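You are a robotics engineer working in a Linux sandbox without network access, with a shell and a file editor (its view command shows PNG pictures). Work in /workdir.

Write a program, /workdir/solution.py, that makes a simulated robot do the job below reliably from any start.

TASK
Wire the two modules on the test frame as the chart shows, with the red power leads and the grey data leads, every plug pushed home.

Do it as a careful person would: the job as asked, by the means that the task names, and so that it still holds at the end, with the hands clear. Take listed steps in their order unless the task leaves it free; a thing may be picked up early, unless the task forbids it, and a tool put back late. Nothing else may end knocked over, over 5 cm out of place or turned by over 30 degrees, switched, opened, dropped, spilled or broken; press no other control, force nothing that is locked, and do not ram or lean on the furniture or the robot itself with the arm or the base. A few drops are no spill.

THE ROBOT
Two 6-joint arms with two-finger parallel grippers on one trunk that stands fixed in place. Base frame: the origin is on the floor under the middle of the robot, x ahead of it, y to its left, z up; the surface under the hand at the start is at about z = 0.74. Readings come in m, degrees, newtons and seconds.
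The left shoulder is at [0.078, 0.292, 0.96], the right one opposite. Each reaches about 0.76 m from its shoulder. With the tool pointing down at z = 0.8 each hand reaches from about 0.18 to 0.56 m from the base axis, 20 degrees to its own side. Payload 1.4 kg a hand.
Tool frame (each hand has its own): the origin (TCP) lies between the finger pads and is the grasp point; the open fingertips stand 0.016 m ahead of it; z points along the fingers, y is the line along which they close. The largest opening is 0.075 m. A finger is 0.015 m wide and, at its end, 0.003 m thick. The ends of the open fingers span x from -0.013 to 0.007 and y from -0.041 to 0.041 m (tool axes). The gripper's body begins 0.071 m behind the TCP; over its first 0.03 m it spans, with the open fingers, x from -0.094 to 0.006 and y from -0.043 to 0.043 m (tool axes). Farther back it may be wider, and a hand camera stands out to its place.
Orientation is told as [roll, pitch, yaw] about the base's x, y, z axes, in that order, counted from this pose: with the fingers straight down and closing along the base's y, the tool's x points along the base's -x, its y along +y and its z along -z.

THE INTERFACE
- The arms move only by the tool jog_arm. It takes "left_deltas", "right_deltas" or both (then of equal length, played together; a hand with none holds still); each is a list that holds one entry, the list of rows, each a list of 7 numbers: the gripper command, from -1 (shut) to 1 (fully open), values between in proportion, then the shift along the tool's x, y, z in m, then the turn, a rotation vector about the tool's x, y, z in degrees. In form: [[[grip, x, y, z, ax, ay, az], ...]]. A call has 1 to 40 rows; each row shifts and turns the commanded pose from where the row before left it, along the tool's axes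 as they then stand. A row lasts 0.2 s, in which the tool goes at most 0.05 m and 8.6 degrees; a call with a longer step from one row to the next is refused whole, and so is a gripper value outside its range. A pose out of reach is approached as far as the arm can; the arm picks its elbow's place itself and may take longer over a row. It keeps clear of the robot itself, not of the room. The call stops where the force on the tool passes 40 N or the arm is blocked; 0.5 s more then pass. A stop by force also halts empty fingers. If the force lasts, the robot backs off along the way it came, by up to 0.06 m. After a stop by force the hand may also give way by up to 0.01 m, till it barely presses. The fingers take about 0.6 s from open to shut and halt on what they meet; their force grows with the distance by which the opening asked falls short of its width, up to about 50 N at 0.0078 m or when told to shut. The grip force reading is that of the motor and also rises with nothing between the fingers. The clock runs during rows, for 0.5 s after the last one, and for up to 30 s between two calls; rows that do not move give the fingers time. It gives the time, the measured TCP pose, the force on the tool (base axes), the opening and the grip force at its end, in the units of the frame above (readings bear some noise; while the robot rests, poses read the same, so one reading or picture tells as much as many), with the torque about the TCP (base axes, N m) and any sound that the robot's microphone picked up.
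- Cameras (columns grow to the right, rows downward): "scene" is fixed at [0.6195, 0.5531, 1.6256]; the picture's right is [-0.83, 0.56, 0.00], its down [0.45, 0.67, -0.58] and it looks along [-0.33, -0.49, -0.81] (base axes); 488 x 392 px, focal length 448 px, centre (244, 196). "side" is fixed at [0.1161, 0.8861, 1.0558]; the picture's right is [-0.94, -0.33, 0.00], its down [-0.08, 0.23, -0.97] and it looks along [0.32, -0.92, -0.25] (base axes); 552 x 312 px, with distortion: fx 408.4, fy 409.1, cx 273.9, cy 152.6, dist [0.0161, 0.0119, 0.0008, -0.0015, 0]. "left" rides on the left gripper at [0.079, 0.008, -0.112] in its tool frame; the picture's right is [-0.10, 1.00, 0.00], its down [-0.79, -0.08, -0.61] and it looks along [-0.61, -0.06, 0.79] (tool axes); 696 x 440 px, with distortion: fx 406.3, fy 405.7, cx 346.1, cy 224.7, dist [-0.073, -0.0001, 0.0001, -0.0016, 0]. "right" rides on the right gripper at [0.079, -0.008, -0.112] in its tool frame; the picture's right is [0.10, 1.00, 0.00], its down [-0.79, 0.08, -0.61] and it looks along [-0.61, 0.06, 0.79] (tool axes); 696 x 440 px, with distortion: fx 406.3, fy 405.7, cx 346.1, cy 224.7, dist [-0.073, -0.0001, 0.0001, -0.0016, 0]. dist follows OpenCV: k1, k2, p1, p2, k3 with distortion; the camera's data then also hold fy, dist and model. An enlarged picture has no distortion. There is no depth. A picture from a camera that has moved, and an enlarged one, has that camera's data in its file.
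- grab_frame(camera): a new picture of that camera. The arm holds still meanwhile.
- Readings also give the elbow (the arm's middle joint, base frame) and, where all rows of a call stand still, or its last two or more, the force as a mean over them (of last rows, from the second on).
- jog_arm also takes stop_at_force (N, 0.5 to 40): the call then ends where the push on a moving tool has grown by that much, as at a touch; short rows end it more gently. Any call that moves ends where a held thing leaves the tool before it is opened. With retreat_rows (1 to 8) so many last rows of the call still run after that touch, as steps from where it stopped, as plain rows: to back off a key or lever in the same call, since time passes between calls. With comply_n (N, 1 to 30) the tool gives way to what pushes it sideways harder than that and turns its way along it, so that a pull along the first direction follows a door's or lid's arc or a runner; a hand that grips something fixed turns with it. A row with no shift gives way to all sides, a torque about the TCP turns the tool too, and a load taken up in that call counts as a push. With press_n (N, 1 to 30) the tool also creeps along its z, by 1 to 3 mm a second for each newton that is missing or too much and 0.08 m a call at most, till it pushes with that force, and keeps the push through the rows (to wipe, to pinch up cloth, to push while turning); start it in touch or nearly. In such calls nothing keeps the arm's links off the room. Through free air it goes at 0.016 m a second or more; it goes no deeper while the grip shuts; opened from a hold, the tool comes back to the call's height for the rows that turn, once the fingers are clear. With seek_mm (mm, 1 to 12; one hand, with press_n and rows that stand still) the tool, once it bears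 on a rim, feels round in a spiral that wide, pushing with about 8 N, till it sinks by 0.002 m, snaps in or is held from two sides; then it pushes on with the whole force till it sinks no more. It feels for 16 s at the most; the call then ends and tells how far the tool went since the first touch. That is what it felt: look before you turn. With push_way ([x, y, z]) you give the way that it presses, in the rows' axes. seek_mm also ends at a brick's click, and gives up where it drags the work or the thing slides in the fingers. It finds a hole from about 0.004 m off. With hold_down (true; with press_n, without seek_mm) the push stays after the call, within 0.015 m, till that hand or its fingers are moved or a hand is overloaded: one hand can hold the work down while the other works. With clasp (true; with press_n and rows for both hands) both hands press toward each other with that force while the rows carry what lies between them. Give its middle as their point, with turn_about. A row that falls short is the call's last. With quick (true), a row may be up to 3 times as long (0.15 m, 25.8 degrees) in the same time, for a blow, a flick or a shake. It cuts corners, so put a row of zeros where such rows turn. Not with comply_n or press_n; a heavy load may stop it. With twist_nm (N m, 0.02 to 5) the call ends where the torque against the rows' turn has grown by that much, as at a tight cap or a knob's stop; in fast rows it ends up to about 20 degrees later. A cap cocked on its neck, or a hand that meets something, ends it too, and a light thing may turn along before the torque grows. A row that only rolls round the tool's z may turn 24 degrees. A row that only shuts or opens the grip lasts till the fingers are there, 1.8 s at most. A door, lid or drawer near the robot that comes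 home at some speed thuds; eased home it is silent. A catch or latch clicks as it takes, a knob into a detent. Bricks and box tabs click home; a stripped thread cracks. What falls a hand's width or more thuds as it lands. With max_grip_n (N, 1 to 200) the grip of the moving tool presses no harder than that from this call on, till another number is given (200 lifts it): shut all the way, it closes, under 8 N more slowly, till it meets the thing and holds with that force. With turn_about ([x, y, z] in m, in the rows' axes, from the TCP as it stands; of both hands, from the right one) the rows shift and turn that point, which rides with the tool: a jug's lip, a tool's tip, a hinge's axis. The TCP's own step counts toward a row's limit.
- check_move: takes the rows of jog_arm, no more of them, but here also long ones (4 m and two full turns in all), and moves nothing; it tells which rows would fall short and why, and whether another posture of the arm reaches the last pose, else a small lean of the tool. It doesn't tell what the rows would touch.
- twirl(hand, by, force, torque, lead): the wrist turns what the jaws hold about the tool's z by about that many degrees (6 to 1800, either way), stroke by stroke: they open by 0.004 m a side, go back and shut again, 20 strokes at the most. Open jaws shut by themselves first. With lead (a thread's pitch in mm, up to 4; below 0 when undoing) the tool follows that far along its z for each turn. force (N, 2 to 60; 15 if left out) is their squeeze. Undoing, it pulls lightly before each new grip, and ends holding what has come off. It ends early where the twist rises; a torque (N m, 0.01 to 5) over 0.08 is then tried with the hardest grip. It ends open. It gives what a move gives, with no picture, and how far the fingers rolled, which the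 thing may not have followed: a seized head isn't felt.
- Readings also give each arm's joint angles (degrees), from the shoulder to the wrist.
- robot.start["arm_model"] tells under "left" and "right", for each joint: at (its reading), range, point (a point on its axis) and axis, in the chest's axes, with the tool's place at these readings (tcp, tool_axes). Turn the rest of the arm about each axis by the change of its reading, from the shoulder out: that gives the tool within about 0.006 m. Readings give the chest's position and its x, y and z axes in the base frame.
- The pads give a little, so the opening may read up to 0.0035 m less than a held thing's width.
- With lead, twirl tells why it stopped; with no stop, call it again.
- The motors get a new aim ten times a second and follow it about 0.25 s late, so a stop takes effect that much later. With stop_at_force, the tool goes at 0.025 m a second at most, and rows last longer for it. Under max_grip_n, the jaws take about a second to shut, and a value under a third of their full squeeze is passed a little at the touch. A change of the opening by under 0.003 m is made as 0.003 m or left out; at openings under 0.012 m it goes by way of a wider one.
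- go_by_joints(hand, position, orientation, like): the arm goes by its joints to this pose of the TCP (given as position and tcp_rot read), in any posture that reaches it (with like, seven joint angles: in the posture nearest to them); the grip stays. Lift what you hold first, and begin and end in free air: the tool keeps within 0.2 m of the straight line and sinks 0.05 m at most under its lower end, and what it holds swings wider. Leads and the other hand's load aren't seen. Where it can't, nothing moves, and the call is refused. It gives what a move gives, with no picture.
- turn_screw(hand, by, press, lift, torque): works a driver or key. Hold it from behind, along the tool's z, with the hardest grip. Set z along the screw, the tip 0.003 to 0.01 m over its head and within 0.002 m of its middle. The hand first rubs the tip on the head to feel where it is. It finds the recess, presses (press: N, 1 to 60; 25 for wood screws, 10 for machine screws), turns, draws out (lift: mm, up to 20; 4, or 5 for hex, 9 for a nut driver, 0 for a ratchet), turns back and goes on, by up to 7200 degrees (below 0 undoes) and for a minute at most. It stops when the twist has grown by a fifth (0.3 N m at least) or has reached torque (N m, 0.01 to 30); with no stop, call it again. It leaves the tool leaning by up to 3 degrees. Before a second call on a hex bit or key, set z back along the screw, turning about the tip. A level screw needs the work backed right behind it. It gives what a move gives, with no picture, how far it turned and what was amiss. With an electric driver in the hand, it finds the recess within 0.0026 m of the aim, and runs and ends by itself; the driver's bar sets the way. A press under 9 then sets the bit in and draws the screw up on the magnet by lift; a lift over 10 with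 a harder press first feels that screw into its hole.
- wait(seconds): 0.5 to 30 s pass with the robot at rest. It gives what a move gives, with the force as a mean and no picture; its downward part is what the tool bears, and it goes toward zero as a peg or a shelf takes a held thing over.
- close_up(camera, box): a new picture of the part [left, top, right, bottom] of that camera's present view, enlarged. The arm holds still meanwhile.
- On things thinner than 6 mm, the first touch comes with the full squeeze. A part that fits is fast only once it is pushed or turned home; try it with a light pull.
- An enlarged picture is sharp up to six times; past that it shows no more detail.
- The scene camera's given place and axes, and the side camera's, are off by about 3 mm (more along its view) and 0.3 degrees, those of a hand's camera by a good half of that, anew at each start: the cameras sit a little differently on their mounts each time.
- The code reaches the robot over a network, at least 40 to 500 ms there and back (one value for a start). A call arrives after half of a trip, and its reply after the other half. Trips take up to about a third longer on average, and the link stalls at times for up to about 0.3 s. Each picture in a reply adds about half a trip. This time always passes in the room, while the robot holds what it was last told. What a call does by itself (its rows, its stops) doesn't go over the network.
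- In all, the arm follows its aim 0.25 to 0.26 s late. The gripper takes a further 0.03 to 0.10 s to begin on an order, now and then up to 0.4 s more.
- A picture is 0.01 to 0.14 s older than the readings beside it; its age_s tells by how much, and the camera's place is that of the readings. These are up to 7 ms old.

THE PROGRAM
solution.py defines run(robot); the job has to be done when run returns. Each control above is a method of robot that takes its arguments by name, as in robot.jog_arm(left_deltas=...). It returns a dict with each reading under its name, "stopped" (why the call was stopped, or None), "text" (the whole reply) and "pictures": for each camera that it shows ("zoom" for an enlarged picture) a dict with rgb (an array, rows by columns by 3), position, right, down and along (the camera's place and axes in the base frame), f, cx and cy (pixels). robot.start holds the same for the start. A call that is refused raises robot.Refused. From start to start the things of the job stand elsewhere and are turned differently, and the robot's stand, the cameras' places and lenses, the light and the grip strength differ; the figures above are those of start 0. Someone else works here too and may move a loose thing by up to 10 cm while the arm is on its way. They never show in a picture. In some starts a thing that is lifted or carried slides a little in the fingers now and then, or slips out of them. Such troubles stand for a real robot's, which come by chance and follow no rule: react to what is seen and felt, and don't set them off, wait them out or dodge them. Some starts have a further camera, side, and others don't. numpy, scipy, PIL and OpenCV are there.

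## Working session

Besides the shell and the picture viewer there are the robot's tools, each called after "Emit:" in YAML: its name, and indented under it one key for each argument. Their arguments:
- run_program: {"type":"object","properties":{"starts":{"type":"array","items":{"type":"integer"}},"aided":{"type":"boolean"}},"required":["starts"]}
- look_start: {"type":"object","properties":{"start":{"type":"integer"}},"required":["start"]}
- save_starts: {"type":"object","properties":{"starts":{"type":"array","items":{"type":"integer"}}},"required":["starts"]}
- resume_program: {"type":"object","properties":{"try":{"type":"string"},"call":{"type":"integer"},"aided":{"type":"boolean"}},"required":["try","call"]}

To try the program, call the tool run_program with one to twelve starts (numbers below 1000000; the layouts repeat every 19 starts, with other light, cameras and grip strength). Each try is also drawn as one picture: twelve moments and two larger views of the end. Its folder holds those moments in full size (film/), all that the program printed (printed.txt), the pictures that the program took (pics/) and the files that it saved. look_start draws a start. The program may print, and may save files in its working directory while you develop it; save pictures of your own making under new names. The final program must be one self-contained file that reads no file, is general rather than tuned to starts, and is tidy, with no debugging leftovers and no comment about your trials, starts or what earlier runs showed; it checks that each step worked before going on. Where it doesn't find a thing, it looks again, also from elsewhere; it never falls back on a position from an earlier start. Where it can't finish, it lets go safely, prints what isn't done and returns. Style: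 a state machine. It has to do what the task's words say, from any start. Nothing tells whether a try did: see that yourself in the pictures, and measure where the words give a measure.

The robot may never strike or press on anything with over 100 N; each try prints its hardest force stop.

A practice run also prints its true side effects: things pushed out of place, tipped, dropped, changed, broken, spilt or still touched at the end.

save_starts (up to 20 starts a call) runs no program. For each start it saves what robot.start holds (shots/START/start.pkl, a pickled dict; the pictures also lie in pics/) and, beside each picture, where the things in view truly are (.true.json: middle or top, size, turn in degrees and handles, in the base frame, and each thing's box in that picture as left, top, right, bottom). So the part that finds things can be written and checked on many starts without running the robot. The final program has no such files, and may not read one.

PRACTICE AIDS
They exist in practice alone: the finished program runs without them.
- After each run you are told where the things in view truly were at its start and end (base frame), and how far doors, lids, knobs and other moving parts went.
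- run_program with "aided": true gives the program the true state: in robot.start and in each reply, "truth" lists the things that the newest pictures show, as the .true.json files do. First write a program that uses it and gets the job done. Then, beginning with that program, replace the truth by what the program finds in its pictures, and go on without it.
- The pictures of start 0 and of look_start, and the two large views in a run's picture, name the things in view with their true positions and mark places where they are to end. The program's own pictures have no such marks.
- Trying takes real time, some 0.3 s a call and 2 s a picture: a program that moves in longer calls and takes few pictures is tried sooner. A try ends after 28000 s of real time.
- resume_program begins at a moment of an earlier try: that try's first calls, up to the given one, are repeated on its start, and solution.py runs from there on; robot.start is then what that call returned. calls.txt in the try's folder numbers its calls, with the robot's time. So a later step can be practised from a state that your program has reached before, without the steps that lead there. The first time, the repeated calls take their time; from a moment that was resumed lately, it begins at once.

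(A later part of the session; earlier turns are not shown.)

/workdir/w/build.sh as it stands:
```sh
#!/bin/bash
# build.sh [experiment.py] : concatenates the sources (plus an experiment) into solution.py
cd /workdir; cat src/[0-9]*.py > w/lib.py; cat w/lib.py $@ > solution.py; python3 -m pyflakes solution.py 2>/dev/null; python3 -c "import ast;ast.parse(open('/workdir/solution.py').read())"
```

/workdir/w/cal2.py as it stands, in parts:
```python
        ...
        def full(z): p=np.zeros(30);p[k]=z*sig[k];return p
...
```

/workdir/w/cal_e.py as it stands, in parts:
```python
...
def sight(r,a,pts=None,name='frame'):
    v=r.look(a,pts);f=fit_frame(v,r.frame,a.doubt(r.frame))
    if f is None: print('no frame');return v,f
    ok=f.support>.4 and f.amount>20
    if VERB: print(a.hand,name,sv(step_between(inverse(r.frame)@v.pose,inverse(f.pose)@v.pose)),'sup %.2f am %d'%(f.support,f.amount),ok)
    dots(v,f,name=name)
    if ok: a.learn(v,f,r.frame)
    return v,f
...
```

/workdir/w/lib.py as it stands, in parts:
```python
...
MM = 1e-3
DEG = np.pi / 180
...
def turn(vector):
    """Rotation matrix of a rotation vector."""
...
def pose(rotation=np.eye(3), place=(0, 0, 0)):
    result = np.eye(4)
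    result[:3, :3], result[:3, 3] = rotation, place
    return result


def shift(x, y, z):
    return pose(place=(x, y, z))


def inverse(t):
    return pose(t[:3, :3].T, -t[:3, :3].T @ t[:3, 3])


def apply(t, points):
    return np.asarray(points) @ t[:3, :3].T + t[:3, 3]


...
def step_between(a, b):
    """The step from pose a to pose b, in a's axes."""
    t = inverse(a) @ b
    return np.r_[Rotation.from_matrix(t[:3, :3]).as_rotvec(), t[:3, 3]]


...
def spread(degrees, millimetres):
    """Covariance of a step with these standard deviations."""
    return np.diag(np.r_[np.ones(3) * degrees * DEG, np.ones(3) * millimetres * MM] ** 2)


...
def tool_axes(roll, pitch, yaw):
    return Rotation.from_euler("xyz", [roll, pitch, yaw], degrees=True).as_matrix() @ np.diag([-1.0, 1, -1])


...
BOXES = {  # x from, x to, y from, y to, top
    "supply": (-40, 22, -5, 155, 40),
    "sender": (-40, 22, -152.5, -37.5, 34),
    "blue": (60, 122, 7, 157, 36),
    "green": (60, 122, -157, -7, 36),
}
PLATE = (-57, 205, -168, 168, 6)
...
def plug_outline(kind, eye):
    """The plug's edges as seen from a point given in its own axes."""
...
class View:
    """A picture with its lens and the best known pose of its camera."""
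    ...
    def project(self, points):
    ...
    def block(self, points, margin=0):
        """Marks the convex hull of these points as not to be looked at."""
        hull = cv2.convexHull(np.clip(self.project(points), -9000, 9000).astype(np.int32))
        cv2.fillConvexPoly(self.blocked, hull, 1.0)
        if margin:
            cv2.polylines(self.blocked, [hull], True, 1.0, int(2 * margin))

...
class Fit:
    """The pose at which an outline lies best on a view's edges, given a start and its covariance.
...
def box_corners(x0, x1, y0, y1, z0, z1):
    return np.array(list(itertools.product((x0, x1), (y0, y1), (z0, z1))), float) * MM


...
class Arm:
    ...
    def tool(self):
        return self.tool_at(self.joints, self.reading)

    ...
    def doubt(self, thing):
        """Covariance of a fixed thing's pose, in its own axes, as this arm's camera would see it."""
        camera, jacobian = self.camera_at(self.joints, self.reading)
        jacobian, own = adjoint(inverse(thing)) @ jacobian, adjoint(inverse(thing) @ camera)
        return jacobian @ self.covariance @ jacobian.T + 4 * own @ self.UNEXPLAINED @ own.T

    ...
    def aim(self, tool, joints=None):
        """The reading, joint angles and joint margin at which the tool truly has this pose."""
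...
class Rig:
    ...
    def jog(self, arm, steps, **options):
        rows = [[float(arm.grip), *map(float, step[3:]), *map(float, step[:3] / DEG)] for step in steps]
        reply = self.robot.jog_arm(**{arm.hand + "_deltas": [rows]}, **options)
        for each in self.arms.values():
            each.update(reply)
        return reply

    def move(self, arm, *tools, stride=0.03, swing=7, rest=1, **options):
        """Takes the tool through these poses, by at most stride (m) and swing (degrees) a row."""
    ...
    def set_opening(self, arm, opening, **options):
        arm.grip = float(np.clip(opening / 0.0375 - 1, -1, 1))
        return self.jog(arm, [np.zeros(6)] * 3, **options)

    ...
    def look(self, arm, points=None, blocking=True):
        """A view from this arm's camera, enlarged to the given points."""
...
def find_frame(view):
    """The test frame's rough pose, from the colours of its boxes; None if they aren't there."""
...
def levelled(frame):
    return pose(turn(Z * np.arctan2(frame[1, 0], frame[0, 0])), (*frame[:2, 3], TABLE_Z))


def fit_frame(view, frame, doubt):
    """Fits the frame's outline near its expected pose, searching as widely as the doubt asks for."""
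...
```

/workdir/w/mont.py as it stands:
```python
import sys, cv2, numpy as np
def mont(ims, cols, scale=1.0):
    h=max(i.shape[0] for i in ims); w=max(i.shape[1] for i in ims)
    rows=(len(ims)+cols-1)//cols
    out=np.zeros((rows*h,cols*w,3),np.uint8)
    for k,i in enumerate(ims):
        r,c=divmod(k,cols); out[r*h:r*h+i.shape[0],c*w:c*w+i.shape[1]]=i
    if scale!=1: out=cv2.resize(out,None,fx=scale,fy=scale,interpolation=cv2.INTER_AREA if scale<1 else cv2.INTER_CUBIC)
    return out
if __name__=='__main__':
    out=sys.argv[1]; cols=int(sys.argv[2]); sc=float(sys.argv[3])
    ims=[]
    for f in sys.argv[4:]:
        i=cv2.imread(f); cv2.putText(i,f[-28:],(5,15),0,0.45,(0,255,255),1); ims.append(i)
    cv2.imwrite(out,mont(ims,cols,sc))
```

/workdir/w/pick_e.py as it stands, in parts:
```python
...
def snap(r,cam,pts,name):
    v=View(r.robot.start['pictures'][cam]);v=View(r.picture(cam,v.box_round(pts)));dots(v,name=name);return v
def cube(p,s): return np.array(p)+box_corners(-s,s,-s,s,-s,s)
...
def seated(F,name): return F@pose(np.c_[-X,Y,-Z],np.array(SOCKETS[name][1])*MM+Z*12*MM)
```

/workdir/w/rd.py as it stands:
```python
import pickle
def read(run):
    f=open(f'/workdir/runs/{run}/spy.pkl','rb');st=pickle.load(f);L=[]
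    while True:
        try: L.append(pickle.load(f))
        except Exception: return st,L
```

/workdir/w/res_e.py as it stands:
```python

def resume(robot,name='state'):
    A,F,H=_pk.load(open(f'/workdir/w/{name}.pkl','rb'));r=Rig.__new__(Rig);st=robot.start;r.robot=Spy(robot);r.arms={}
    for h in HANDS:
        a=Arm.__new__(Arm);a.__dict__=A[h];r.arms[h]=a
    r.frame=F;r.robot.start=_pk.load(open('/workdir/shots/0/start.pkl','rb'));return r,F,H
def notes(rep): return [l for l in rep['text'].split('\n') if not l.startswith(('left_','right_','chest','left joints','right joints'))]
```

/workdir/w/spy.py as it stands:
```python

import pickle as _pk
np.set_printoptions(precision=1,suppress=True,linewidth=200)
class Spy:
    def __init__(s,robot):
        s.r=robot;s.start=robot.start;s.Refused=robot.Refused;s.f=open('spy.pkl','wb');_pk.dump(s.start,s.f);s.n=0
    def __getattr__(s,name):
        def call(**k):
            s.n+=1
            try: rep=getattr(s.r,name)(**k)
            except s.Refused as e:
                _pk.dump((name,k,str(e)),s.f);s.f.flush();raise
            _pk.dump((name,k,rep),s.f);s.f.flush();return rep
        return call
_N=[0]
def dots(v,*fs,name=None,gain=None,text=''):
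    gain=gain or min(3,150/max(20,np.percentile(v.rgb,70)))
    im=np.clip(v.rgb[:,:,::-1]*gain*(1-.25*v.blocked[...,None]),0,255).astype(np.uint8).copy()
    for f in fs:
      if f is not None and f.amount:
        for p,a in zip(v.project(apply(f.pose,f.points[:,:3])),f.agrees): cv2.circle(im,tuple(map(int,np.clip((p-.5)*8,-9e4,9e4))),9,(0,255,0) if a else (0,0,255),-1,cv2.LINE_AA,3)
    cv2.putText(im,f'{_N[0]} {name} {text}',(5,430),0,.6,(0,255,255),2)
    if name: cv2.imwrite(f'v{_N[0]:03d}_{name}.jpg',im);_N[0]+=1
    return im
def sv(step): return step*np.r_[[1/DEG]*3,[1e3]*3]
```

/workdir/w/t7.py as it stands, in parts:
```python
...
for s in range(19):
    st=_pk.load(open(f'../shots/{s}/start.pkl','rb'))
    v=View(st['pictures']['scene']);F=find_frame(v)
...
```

```bash
cd /workdir; cat > w/e11.py <<'E'

def run(robot):
    r,F,H=resume(robot,'state2');a=r.arms['left'];H=pose(turn(Y*27*DEG),(-.0065,0,.0133));S=seated(F,'blue 5 V')
    r.move(a,shift(0,0,.05)@S@inverse(H),shift(0,0,.02)@S@inverse(H),stride=.02)
    sight(r,a);rng=np.random.default_rng(1);L=[];ol=lambda e:plug_outline('power',e)
    def meas():
        nonlocal H
        v=r.look(a,cube(S[:3,3]-Z*.008,17));mm=v.focal[0]*MM/.15
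        P=a.tool@H;f=Fit(v,ol,P,np.diag(np.r_[.5*DEG,2*DEG,.5*DEG,.002,.001,.002]**2),np.array([1.5,1,.7,.5])*mm);H=inverse(a.tool)@f.pose
        v.block(apply(f.pose,box_corners(-7,7,-11,11,-13,12.5)),3);v.block(apply(f.pose,box_corners(-3.3,3.3,-7,7,12,20)),2)
        g=fit_frame(v,F,a.doubt(F));dots(v,f,g,name='t');L.append((v.__dict__,f.pose,g.pose))
        return sv(step_between(seated(g.pose,'blue 5 V')@shift(0,0,.02),f.pose@shift(0,0,.02)))
    r.move(a,shift(0,0,.012)@S@inverse(H));print(meas())
    for k in range(14):
        T=shift(*rng.uniform(-1.5,1.5,2)*MM,0)@S@inverse(H)
        r.move(a,shift(0,0,.013)@T,stride=.005);r.move(a,shift(0,0,.012)@T,stride=.005)
        r.move(a,shift(0,0,-.004)@T,stride=.002,stop_at_force=4,rest=0);z0=a.tool[2,3];print(k,'touch',meas(),end=' ')
        for n in(4,8,12,16,20,25):
            rep=r.jog(a,[np.zeros(6)]*6,press_n=n,push_way=(a.tool[:3,:3].T@-Z).tolist());print('%d:%.1f%s'%(n,(z0-a.tool[2,3])*1e3,rep.get('heard') or ''),end=' ')
            if rep.get('heard'): break
        print(meas(),a.force)
        for j in range(3):
            rep=r.move(a,shift(0,0,.016)@a.tool,stride=.003)
            if step_between(S,a.tool@H)[5]<-.011: break
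    _pk.dump(L,open('L.pkl','wb'))
E
w/build.sh w/spy.py w/cal_e.py w/pick_e.py w/res_e.py w/e11.py
```

```text
(no output)
```

Emit:
resume_program:
  try: "013_start0"
  call: 57

```text
start 0: the program crashed; ended at 108 s after 13 calls; force stops 0; side effects: tw red0 b is still touched; tw red0 is still touched; picture: runs/020_start0/film.png
truly, at the start (base frame, m): red power lead middle [0.411, 0.375, 0.743]; power plug middle [0.296, 0.388, 0.746], turned -86.0 degrees; power plug middle [0.299, 0.346, 0.746], turned -86.0 degrees; red power lead middle [0.39, 0.228, 0.743]; power plug middle [0.293, 0.249, 0.746], turned -116.0 degrees; power plug middle [0.274, 0.212, 0.746], turned -116.0 degrees; grey data lead middle [0.495, -0.204, 0.743]; data plug middle [0.387, -0.182, 0.746], turned -99.0 degrees; data plug middle [0.381, -0.223, 0.746], turned -99.0 degrees; grey data lead middle [0.336, -0.208, 0.744]; data plug middle [0.247, -0.153, 0.746], turned -64.0 degrees; data plug middle [0.266, -0.19, 0.746], turned -64.0 degrees; wiring chart middle [0.71, -0.032, 0.873], turned -102.0 degrees
truly, at the end (base frame, m): red power lead middle [0.513, 0.194, 0.782]; power plug middle [0.39, 0.277, 0.751], turned -118.0 degrees; power plug middle [0.473, 0.122, 0.789], turned -90.0 degrees; red power lead middle [0.39, 0.228, 0.743]; power plug middle [0.293, 0.249, 0.746], turned -116.0 degrees; power plug middle [0.274, 0.212, 0.746], turned -116.0 degrees; grey data lead middle [0.495, -0.204, 0.743]; data plug middle [0.387, -0.182, 0.746], turned -99.0 degrees; data plug middle [0.381, -0.223, 0.746], turned -99.0 degrees; grey data lead middle [0.336, -0.208, 0.744]; data plug middle [0.247, -0.153, 0.746], turned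 -64.0 degrees; data plug middle [0.266, -0.19, 0.746], turned -64.0 degrees; wiring chart middle [0.71, -0.032, 0.873], turned -102.0 degrees
[  0.   -0.   -0.1   0.3   1.  -11.4]
0 touch [-0.   0.5 -0.1  1.4  1.7 -9.9] 4:3.0 8:3.4 12:6.9 16:10.7snap Traceback (most recent call last):
  File "<frozen runpy>", line 203, in _run_module_as_main
  File "<frozen runpy>", line 88, in _run_code
  File "solution.py", line 784, in run
    print(meas(),a.force)
          ~~~~^^
  File "solution.py", line 774, in meas
    g=fit_frame(v,F,a.doubt(F));dots(v,f,g,name='t');L.append((v.__dict__,f.pose,g.pose))
                                                                                 ^^^^^^
AttributeError: 'NoneType' object has no attribute 'pose'
```

```bash
cd /workdir; sed -i 's/cube(S\[:3,3\]-Z\*.008,17)/cube(S[:3,3]-Z*.008,26)/; s/uniform(-1.5,1.5,2)/uniform(-2.5,2.5,2)/; s/g=fit_frame(v,F,a.doubt(F));dots/g=fit_frame(v,F,a.doubt(F))\n        if g is None: return 0\n        dots/' w/e11.py; w/build.sh w/spy.py w/cal_e.py w/pick_e.py w/res_e.py w/e11.py
```

```text
(no output)
```

Emit:
resume_program:
  try: "013_start0"
  call: 57

```text
start 0: the program ran to its end; ended at 381 s after 184 calls; force stops 1, the hardest at 40 N; side effects: tw red0 b is still touched; tw red0 is still touched; picture: runs/021_start0/film.png
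truly, at the start (base frame, m): red power lead middle [0.411, 0.375, 0.743]; power plug middle [0.296, 0.388, 0.746], turned -86.0 degrees; power plug middle [0.299, 0.346, 0.746], turned -86.0 degrees; red power lead middle [0.39, 0.228, 0.743]; power plug middle [0.293, 0.249, 0.746], turned -116.0 degrees; power plug middle [0.274, 0.212, 0.746], turned -116.0 degrees; grey data lead middle [0.495, -0.204, 0.743]; data plug middle [0.387, -0.182, 0.746], turned -99.0 degrees; data plug middle [0.381, -0.223, 0.746], turned -99.0 degrees; grey data lead middle [0.336, -0.208, 0.744]; data plug middle [0.247, -0.153, 0.746], turned -64.0 degrees; data plug middle [0.266, -0.19, 0.746], turned -64.0 degrees; wiring chart middle [0.71, -0.032, 0.873], turned -102.0 degrees
truly, at the end (base frame, m): red power lead middle [0.512, 0.192, 0.791]; power plug middle [0.392, 0.278, 0.75], turned -119.0 degrees; power plug middle [0.472, 0.122, 0.807], turned -90.0 degrees; red power lead middle [0.39, 0.228, 0.743]; power plug middle [0.293, 0.249, 0.746], turned -116.0 degrees; power plug middle [0.274, 0.212, 0.746], turned -116.0 degrees; grey data lead middle [0.495, -0.204, 0.743]; data plug middle [0.387, -0.182, 0.746], turned -99.0 degrees; data plug middle [0.381, -0.223, 0.746], turned -99.0 degrees; grey data lead middle [0.336, -0.208, 0.744]; data plug middle [0.247, -0.153, 0.746], turned -64.0 degrees; data plug middle [0.266, -0.19, 0.746], turned -64.0 degrees; wiring chart middle [0.71, -0.032, 0.873], turned -102.0 degrees
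[  0.2   1.4   0.1  -0.2   0.  -10.5]
0 touch [  0.1  -0.3  -0.    0.9   2.5 -11.6] 4:4.1 8:4.7 12:5.4 16:5.8 20:6.6 25:7.1 [-0.6 -2.1  0.2  0.   2.1 -8.5] [-10.5   2.   25.4]
1 touch [ 0.1  1.1  0.2  2.2  1.3 -8. ] 4:0.5 8:0.7 12:1.3 16:2.0 20:2.1 25:2.5 [-0.4  1.   0.4  1.2  1.2 -7.6] [-7.1  2.1 26.2]
2 touch [-0.2  0.9 -0.1  3.   0.6 -8.6] 4:2.1 8:2.5 12:3.3 16:3.5 20:4.1 25:4.4 [-0.7 -1.   0.2  2.5  0.1 -8.3] [-9.3  2.2 25.4]
3 touch [ 0.2  0.1  0.1 -1.1 -1.7 -8.1] 4:0.7 8:1.2 12:1.3 16:1.9 20:2.5 25:3.0 [-0.1 -0.7  0.2 -1.1 -1.8 -8.2] [-8.8  2.7 26.3]
4 touch [-0.1  0.7 -0.1  0.1 -2.6 -7.9] 4:0.5 8:1.2 12:1.5 16:1.8 20:2.4 25:3.0 [-0.7 -0.9  0.1  0.1 -2.8 -8.4] [-7.8  2.7 25.9]
5 touch [ 0.2  0.1  0.3 -0.5 -0.8 -7.7] 4:0.7 8:1.5 12:1.8 16:2.6 20:3.2 25:10.5snap [-0.4  1.5  0.3  0.1  0.  -0. ] [-10.3   2.7  25.9]
6 touch [ 0.  -2.3  0.1  1.4  2.2 -8.4] 4:0.8 8:1.1 12:1.6 16:2.2 20:2.6 25:3.3 [-0.8 -2.6  0.3 -0.3  1.8 -7.6] [-8.9  0.3 25.7]
7 touch [-0.2  0.   0.1  2.6 -1.3 -8.1] 4:1.0 8:1.2 12:1.9 16:2.1 20:2.5 25:3.3 [-0.3 -1.   0.1  2.1 -1.6 -8.3] [-8.9  2.8 25.8]
8 touch [-0.1  0.6  0.5  1.7 -2.2 -8. ] 4:0.6 8:1.2 12:1.5 16:1.9 20:2.3 25:3.1 [-0.4 -0.6  0.5  1.9 -2.3 -8.5] [-9.   2.4 25.8]
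9 touch [ 0.1  1.   0.2  1.8 -2.5 -8. ] 4:0.7 8:1.1 12:2.0 16:2.5 20:2.6 25:3.0 [-0.1 -0.5  0.2  2.  -2.6 -8.5] [-8.   3.3 25.2]
10 touch [-0.1  0.2  0.1 -0.5 -1.4 -8.3] 4:0.8 8:1.6 12:2.8 16:3.2 20:3.8 25:10.9snap [-1.   1.4  0.3  0.  -0.  -0.1] [-12.2   4.9  25.3]
11 touch [ 0.  -2.  -0.1 -0.8  2.  -8.3] 4:0.9 8:1.3 12:1.7 16:2.6 20:10.6snap [-0.4 -4.4  0.4  2.5  0.5 -2.3] [-7.4  1.6 22.7]
12 touch [ 0.   1.5  0.2 -3.   0.4 -8.7] 4:0.7 8:1.1 12:1.9 16:2.2 20:2.6 25:3.1 [-0.3  0.8  0.2 -3.4  0.2 -8.9] [-8.3  2.8 26.3]
13 touch [ 0.1 -0.9 -0.1 -0.4 -0.9 -8.2] 4:1.0 8:1.7 12:2.7 16:3.3 20:10.0snap [-0.8  1.8  0.   0.2  0.  -0.2] [-6.8  2.5 22.3]
```

```bash
cd /workdir; cat > w/e12.py <<'E'

def run(robot):
    r,F,H=resume(robot,'state2');a=r.arms['left'];H=pose(turn(Y*27*DEG),(-.0065,0,.0133));S=seated(F,'A')
    ol=lambda e:plug_outline('power',e)
    def meas(S,wide=1):
        nonlocal H
        v=r.look(a,cube(S[:3,3]-Z*.008,26));mm=v.focal[0]*MM/.15
        P=a.tool@H;f=Fit(v,ol,P,np.diag(np.r_[2*DEG,2*DEG,1*DEG,.002,.002,.002]**2),np.array([2.5,1.5,1,.7,.5])*mm);H=inverse(a.tool)@f.pose
        v.block(apply(f.pose,box_corners(-7,7,-11,11,-13,12.5)),3);v.block(apply(f.pose,box_corners(-3.3,3.3,-7,7,12,20)),2)
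        g=fit_frame(v,F,a.doubt(F));dots(v,f,g,name='t')
        return step_between(g.pose@inverse(F)@S@shift(0,0,.02),f.pose@shift(0,0,.02))
    def insert(S):
        r.move(a,shift(0,0,.06)@S@inverse(H),shift(0,0,.02)@S@inverse(H),stride=.02);sight(r,a)
        r.move(a,shift(0,0,.012)@S@inverse(H));e=meas(S);off=np.zeros(3)
        for k in range(6):
            T=shift(*off)@S@inverse(H)
            r.move(a,shift(0,0,.012)@T,stride=.005)
            r.move(a,shift(0,0,.007)@T,stride=.002,rest=0);e=meas(S);print(k,sv(e),a.force,end=' ')
            if np.abs(e[3:5]).max()<.001:
                z0=a.tool[2,3];rep=r.jog(a,[np.zeros(6)]*8,press_n=28,push_way=(a.tool[:3,:3].T@-Z).tolist());print(rep.get('heard'),sv(meas(S)),a.force)
                if rep.get('heard'): return
            print();off-=.6*S[:3,:2]@e[3:5];r.move(a,shift(0,0,.012)@T,stride=.005)
    insert(S);r.set_opening(a,.04);r.move(a,shift(-.02,0,.06)@a.tool,stride=.01)
    H0=pose(turn(Y*10*DEG),(-.002,0,.012))
    T=F@pose(tool_axes(0,0,90),np.array([0,123,52])*MM)@inverse(H0);print(a.aim(T,a.joints)[1:])
    r.move(a,shift(0,0,.06)@T);sight(r,a);r.move(a,shift(0,0,.02)@T,stride=.01);sight(r,a);r.move(a,T,stride=.005);r.set_opening(a,0);print(a.opening,a.force)
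    H=inverse(a.tool)@S;print(sv(meas(S)))
    print(notes(r.move(a,shift(0,0,.03)@a.tool,stride=.003))[1:]);print(notes(r.move(a,shift(0,0,.06)@T,stride=.01))[1:])
    r.move(a,shift(0,0,.06)@S@pose(turn(Z*90*DEG))@inverse(H));insert(S@pose(turn(Z*np.pi)))
    r.set_opening(a,.04);r.move(a,shift(0,.02,.06)@a.tool,stride=.01);snap(r,'side',cube(S[:3,3],25),'side')
E
w/build.sh w/spy.py w/cal_e.py w/pick_e.py w/res_e.py w/e12.py
```

```text
(no output)
```

Emit:
resume_program:
  try: "013_start0"
  call: 57

```text
start 0: the program ran to its end; ended at 140 s after 33 calls; force stops 0; side effects: none; picture: runs/022_start0/film.png
truly, at the start (base frame, m): red power lead middle [0.411, 0.375, 0.743]; power plug middle [0.296, 0.388, 0.746], turned -86.0 degrees; power plug middle [0.299, 0.346, 0.746], turned -86.0 degrees; red power lead middle [0.39, 0.228, 0.743]; power plug middle [0.293, 0.249, 0.746], turned -116.0 degrees; power plug middle [0.274, 0.212, 0.746], turned -116.0 degrees; grey data lead middle [0.495, -0.204, 0.743]; data plug middle [0.387, -0.182, 0.746], turned -99.0 degrees; data plug middle [0.381, -0.223, 0.746], turned -99.0 degrees; grey data lead middle [0.336, -0.208, 0.744]; data plug middle [0.247, -0.153, 0.746], turned -64.0 degrees; data plug middle [0.266, -0.19, 0.746], turned -64.0 degrees; wiring chart middle [0.71, -0.032, 0.873], turned -102.0 degrees
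truly, at the end (base frame, m): red power lead middle [0.409, 0.177, 0.781]; power plug middle [0.313, 0.276, 0.748], turned -129.0 degrees; power plug middle [0.372, 0.163, 0.793], turned 90.0 degrees; red power lead middle [0.39, 0.228, 0.743]; power plug middle [0.293, 0.249, 0.746], turned -117.0 degrees; power plug middle [0.274, 0.212, 0.746], turned -116.0 degrees; grey data lead middle [0.495, -0.204, 0.743]; data plug middle [0.387, -0.182, 0.746], turned -99.0 degrees; data plug middle [0.381, -0.223, 0.746], turned -99.0 degrees; grey data lead middle [0.336, -0.208, 0.744]; data plug middle [0.247, -0.153, 0.746], turned -64.0 degrees; data plug middle [0.266, -0.19, 0.746], turned -64.0 degrees; wiring chart middle [0.71, -0.032, 0.873], turned -102.0 degrees
0 [ 0.1 -1.  -0.  -0.2 -0.6 -9.2] [-0.1  0.6  1.3] snap [-0.   0.3 -0.1 -0.3 -0.3  0.2] [-9.1  3.5 27.9]
(array([0.4, 0.5, 1.9, 0.9, 1.7, 2. ]), np.float64(0.06648964317172945))
0.012 [-1.6  1.   0.4]
[ 0.5  0.  -0.3  0.1 -0.7 -0.7]
['heard: pop']
[]
0 [-0.3 -0.1 -0.1  0.1 -0.4 -8.4] [-0.5 -0.6  1.6] snap [ 0.5  0.3 -0.3  0.1  0.3  1. ] [-0.3  0.6 26. ]
```

```bash
cd /workdir/runs/022_start0; ls film; python3 - <<'E'
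import cv2
i=cv2.imread('film.png');cv2.imwrite('../../w/a.png',i[600:])
E
```

```text
00_89s.png
01_95s.png
02_95s.png
03_101s.png
04_109s.png
05_115s.png
06_115s.png
07_124s.png
08_131s.png
09_139s.png
10_139s.png
11_140s.png
```

View /workdir/w/a.png

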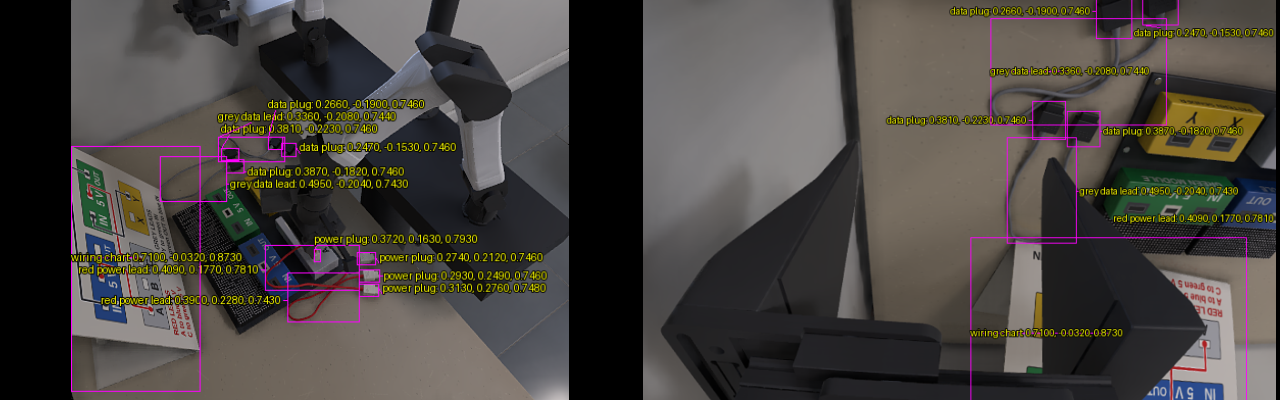

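```bash
cd /workdir/w; cat e3.py | head -40; python3 - <<'E'
import pickle,glob,json
L=pickle.load(open('../runs/005_start1/log.pkl','rb'))
print(type(L),len(L));print([ (x[0] if isinstance(x,tuple) else list(x)[:5]) for x in L][:20])
import numpy as np
for s in range(19):
    T=json.load(open(glob.glob(f'../shots/{s}/pics/*scene*.true.json')[0]))['things']
    print(s,' '.join('%s(%.0f,%.0f,%.0f)'%(t['name'][0],t['centre'][0]*100,t['centre'][1]*100,t['yaw']+90) for t in T if 'plug' in t['name']),[ (t['name'],t['centre'][:2],t['yaw']) for t in T if 'chart' in t['name']][0][1:])
E
```

```text
def run(robot):
    r=Rig(Spy(robot));calibrate(r,['left']);a=r.arms['left'];F=r.frame
    H=pick(r,a,'power',lying(.298,.346,184*DEG))
    S=seated(F,'blue 5 V');Hi=inverse(H)
    r.move(a,shift(0,0,.07)@a.tool,shift(-.03,.03,.08)@S@Hi,shift(0,0,.03)@S@Hi,stride=.02,swing=5);print('over',a.force,a.opening)
    snap(r,'side',cube(S[:3,3],130),'side');snap(r,'scene',cube(S[:3,3],130),'scene')
    sight(r,a);H,v=in_hand(r,a,'power',H)
    r.move(a,shift(0,0,.013)@S@inverse(H),stride=.01);sight(r,a);sight(r,a,cube(S[:3,3],40));H,v=in_hand(r,a,'power',H)
    print('off',sv(step_between(S,a.tool@H)))
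    snap(r,'side',cube(S[:3,3],40),'side');snap(r,'scene',cube(S[:3,3],40),'scene')
    _pk.dump(({h:r.arms[h].__dict__ for h in HANDS},F,H),open('/workdir/w/state.pkl','wb'));print('calls',r.robot.n)
<class 'list'> 10
[['cam', 'box', 'pic', 'st', 'truth'], ['cam', 'box', 'pic', 'st', 'truth'], ['cam', 'box', 'pic', 'st', 'truth'], ['cam', 'box', 'pic', 'st', 'truth'], ['cam', 'box', 'pic', 'st', 'truth'], ['cam', 'box', 'pic', 'st', 'truth'], ['cam', 'box', 'pic', 'st', 'truth'], ['cam', 'box', 'pic', 'st', 'truth'], ['cam', 'box', 'pic', 'st', 'truth'], ['cam', 'box', 'pic', 'st', 'truth']]
0 p(30,39,4) p(30,35,4) p(29,25,-26) p(27,21,-26) d(39,-18,-9) d(38,-22,-9) d(25,-15,26) d(27,-19,26) ([0.71, -0.032], -102.0)
1 p(31,45,-26) p(29,41,-23) p(32,29,24) p(33,25,28) d(21,-7,-5) d(21,-11,-5) d(22,-25,35) ([0.66, 0.105], -79.0)
2 p(37,32,-18) p(36,28,-18) p(43,22,-10) p(42,18,-10) d(24,-25,25) d(26,-28,25) d(44,-38,28) d(46,-42,28) ([0.701, -0.007], -90.0)
3 p(22,34,-12) p(22,30,-7) p(18,19,6) p(18,14,16) d(34,-24,1) d(34,-29,1) d(36,-40,11) d(37,-44,11) ([0.692, -0.092], -98.0)Traceback (most recent call last):
  File "<stdin>", line 7, in <module>
IndexError: list index out of range
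```

```bash
cd /workdir/w; cat > t10.py <<'E'
from lib import *
import json,glob,pickle
from mont import mont
ims=[]
for s in range(19):
    st=pickle.load(open(f'../shots/{s}/start.pkl','rb'));F=find_frame(View(st['pictures']['scene']))
    T={}
    for f in glob.glob(f'../shots/{s}/pics/*.true.json'):
        for t in json.load(open(f))['things']: T[t['name'],tuple(t['centre'])]=t
    im=np.full((260,380,3),255,np.uint8);px=lambda p:(int((.63-p[1])*300),int((.9-p[0])*300))
    def poly(P,c): cv2.polylines(im,[np.array([px(p) for p in P])],True,c,1)
    for x0,x1,y0,y1,_ in[*BOXES.values(),PLATE]: poly(apply(F,np.array([(x0,y0,0),(x0,y1,0),(x1,y1,0),(x1,y0,0)])*MM),(0,0,0))
    for t in T.values():
        c=np.array(t['centre'])
        if 'corners' in t: poly(t['corners'],(0,0,255) if 'red' in t['name'] else (150,150,150))
        elif 'size' in t:
            a,b=t['size'][0]/2,t['size'][2 if 'plug' in t['name'] else 1]/2
            poly(c+np.array([(a,b,0),(-a,b,0),(-a,-b,0),(a,-b,0)])@turn(Z*t['yaw']*DEG).T,(255,0,0) if 'plug' in t['name'] else (0,150,0))
    cv2.putText(im,str(s),(5,20),0,.6,(0,0,0),2);cv2.rectangle(im,(0,0),(379,259),(200,200,200));ims.append(im)
cv2.imwrite('a.png',mont(ims,4))
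E
python3 t10.py
```

```text
(no output)
```

View /workdir/w/a.png

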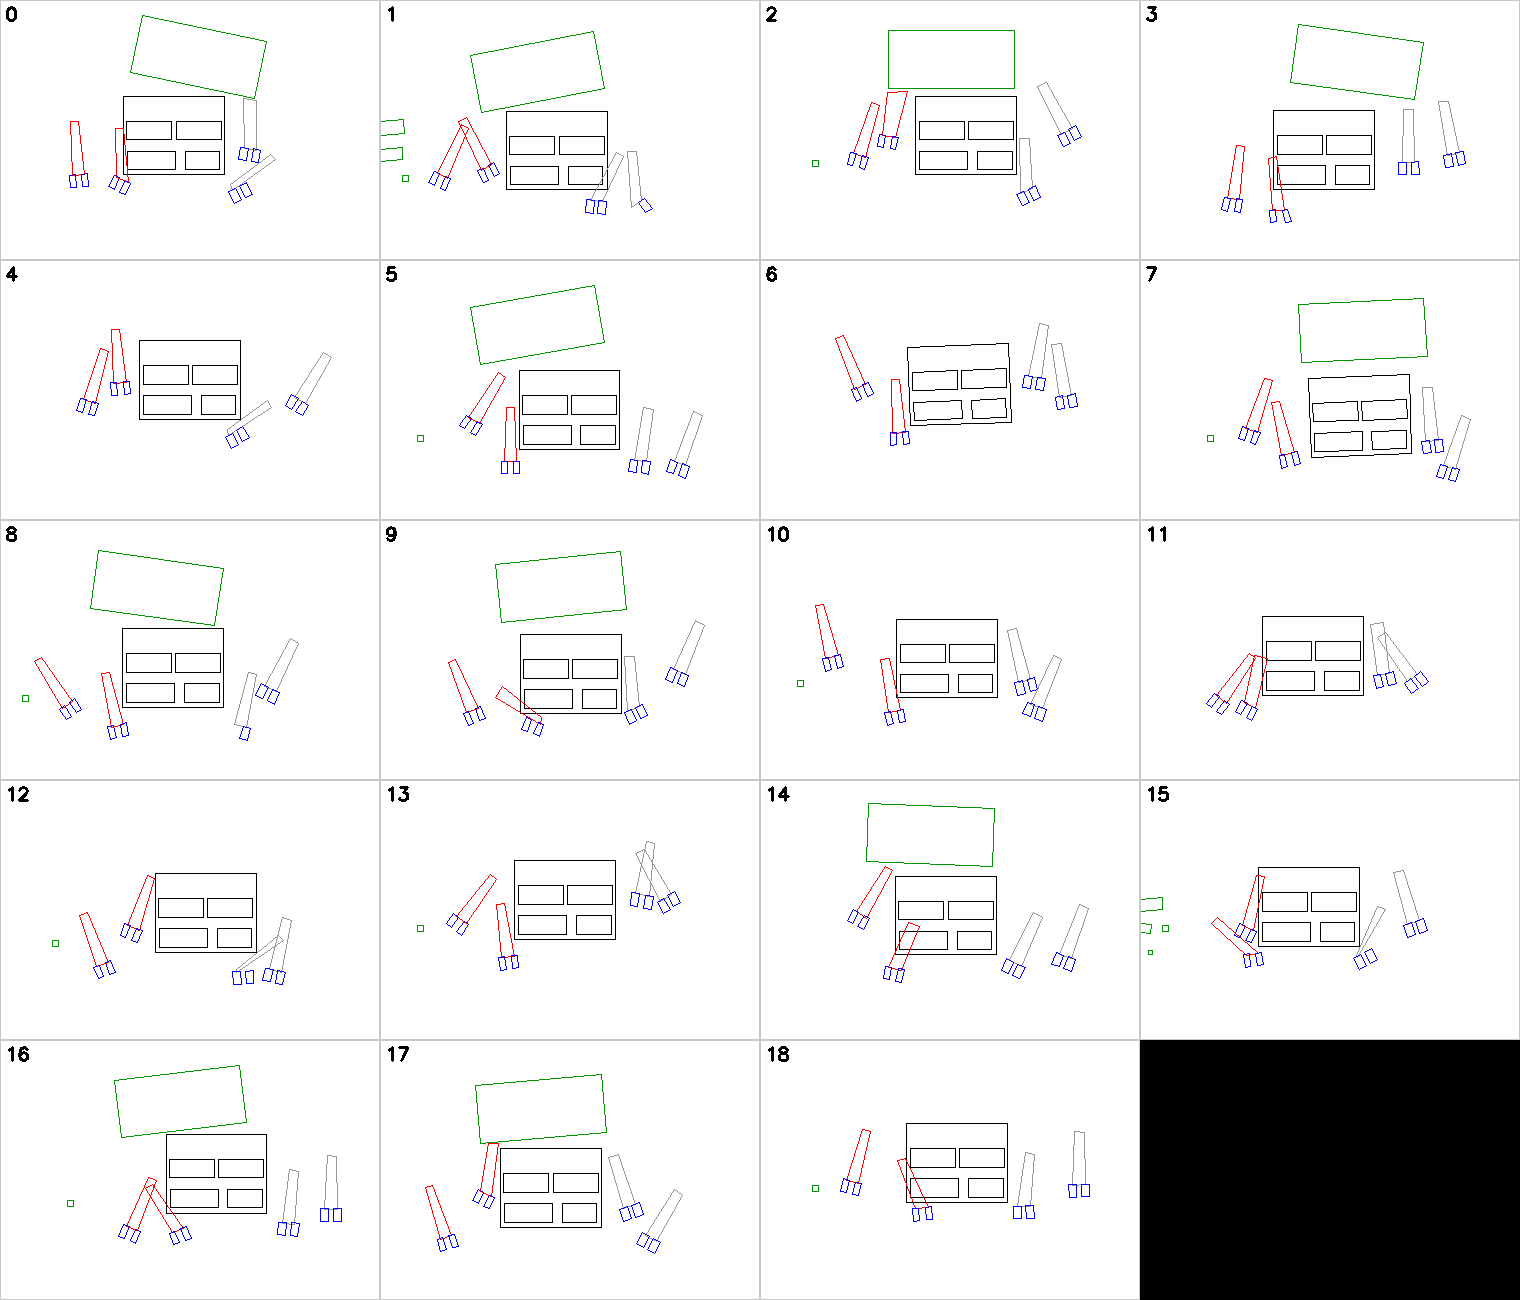

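```bash
cd /workdir/w; cat > t11.py <<'E'
from lib import *
import pickle
from mont import mont
ims=[]
for s in(1,3,5,7,13,14,15,16):
    L=pickle.load(open(f'../runs/005_start{s}/log.pkl','rb'))
    if s==1: print([(l['cam'],l['box'],list(l)[5:],l.get('tag')) for l in L])
    for l in L:
        if l.get('tag')=='over' and l['cam']=='right': ims.append(np.asarray(l['pic']['rgb'])[:,:,::-1].copy());break
cv2.imwrite('a.png',mont(ims,3,.75))
from rd import read
st,L=read('022_start0')
for n,k,r in L:
    if n=='jog_arm' and ('press_n' in k or k['left_deltas'][0][0][0]>-1 and len(k['left_deltas'][0])==3): print(list(k),r['left_position'],r['left_ft_force'],r['text'].split('\n')[-2:])
E
python3 t11.py
```

```text
[('scene', None, ['tag'], 'fixed'), ('side', None, ['tag'], 'fixed'), ('left', [174, 110, 522, 330], ['tag'], 'fing'), ('left', None, ['tag'], 'over'), ('left', None, ['tag'], 'over'), ('left', None, ['tag'], 'frame'), ('right', [174, 110, 522, 330], ['tag'], 'fing'), ('right', None, ['tag'], 'over'), ('right', None, ['tag'], 'over'), ('right', None, ['tag'], 'frame')]
['left_deltas', 'press_n', 'push_way'] [0.3567, 0.1694, 0.7901] [-9.1, 3.5, 27.9] ['chest axes: [[1.0, 0.0, 0.0006], [0.0, 1.0, 0.0001], [-0.0006, -0.0001, 1.0]]', 'heard: snap']
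['left_deltas'] [0.3575, 0.1706, 0.7889] [-9.5, 4.7, 23.8] ['chest position: [-0.0004, -0.0001, 0.9599]', 'chest axes: [[1.0, 0.0, 0.0005], [0.0, 1.0, 0.0], [-0.0005, 0.0, 1.0]]']
['left_deltas', 'press_n', 'push_way'] [0.3664, 0.1747, 0.798] [-0.3, 0.6, 26.0] ['chest axes: [[1.0, 0.0, 0.0004], [0.0, 1.0, 0.0001], [-0.0004, -0.0001, 1.0]]', 'heard: snap']
['left_deltas'] [0.3725, 0.1739, 0.7936] [2.1, 0.5, 16.1] ['chest position: [-0.0002, -0.0002, 0.9599]', 'chest axes: [[1.0, 0.0, 0.0002], [0.0, 1.0, 0.0001], [-0.0002, -0.0001, 1.0]]']
```

View /workdir/w/a.png

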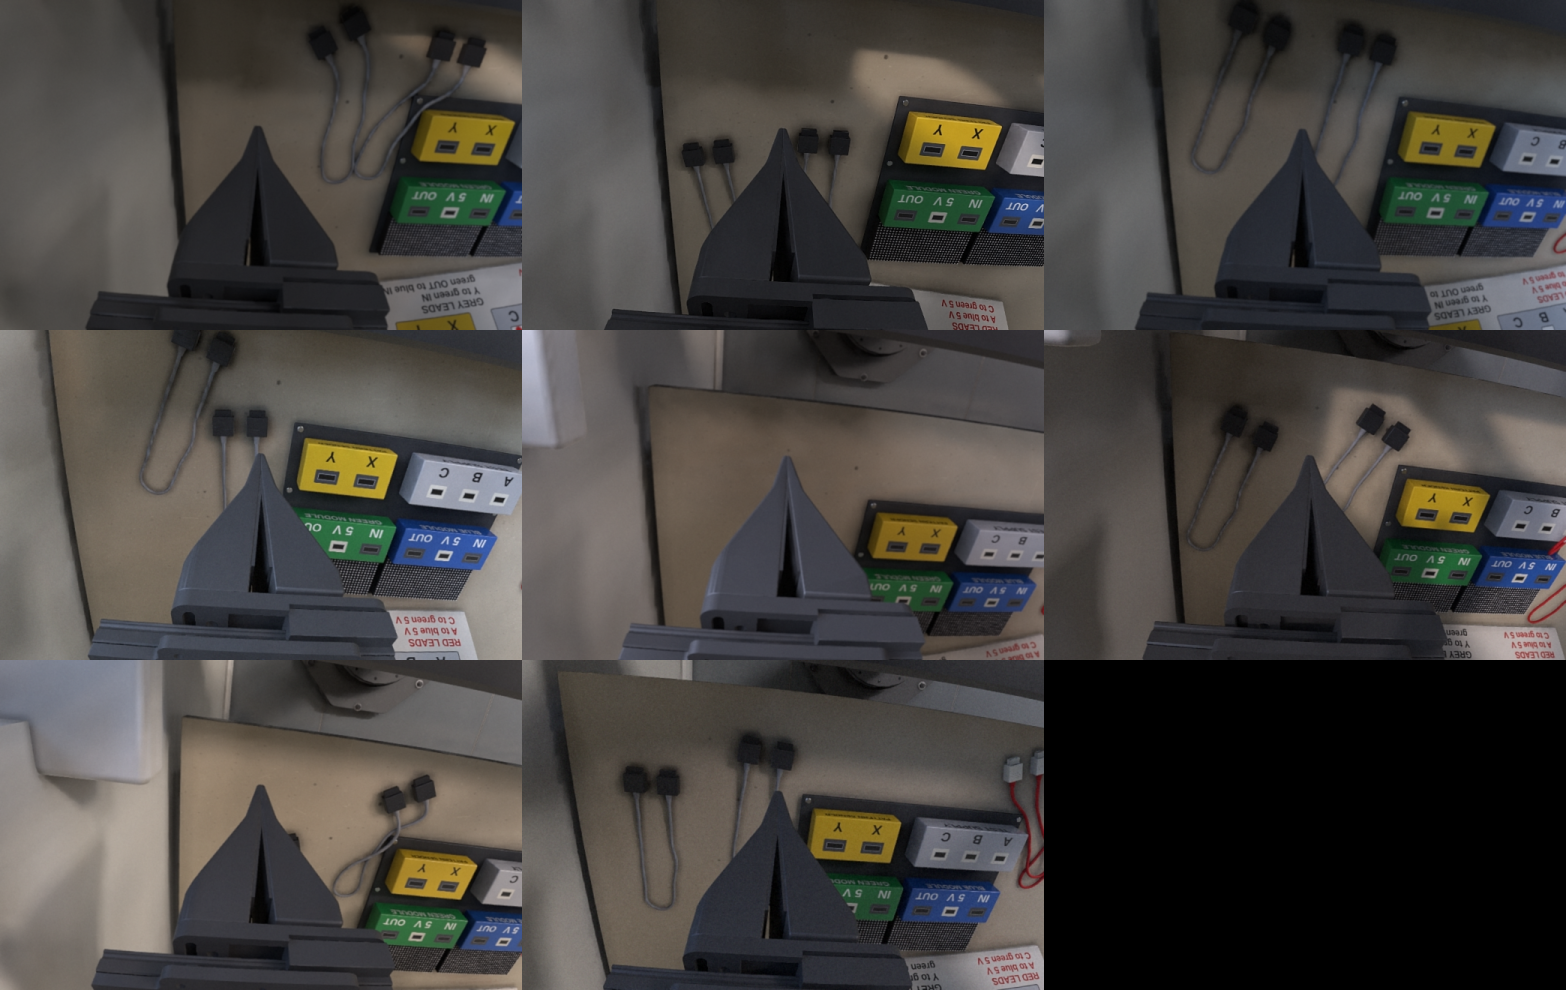

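```bash
cd /workdir/w; cat > t11.py <<'E'
from lib import *
import pickle
from mont import mont
ims=[]
for s,hand,k in((3,'right',0),(13,'right',0),(14,'right',0),(3,'left',0),(15,'left',0),(16,'left',0)):
    L=pickle.load(open(f'../runs/005_start{s}/log.pkl','rb'))
    v=View(L[0]['pic']);F=find_frame(v);f=fit_frame(v,F,np.diag(np.r_[.3*DEG,.3*DEG,2*DEG,.008,.008,.002]**2));F=levelled(f.pose)
    l=[l for l in L if l.get('tag')=='over' and l['cam']==hand][k];v=View(l['pic']);f=fit_frame(v,F,spread(2,10)) 
    f=fit_frame(v,f.pose,spread(.7,3));v.pose=F@inverse(f.pose)@v.pose;print(s,f.support,v.eye)
    im=np.clip(v.rgb[:,:,::-1]*2,0,255).astype(np.uint8).copy()
    def line(a,b,c): cv2.polylines(im,[v.project(np.linspace(a,b,30)).astype(np.int32)],False,c,1)
    line(apply(F,(-.2,-.48,0)),apply(F,(.3,-.48,0)),(0,0,255));line(apply(F,(-.185,-.48,0)),apply(F,(-.185,.6,0)),(0,0,255))
    line((.15,-.4,.85),(.15,.4,.85),(0,255,0));line((.12,-.4,.76),(.12,.4,.76),(255,255,0))
    ims.append(im)
cv2.imwrite('a.png',mont(ims,3,.75))
E
python3 t11.py
```

```text
3 0.9794676806083651 [ 0.19485808 -0.33091257  1.12440149]
13 0.8937828529998187 [ 0.19670003 -0.33114846  1.13013331]
14 0.9747368421052632 [ 0.18760467 -0.33770777  1.12568969]
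3 0.9720101781170483 [0.18116794 0.33682288 1.11652171]
15 0.3412363891815946 [0.19901825 0.34261931 1.12592803]
16 0.9579754601226994 [0.19318162 0.3406966  1.12124817]
```

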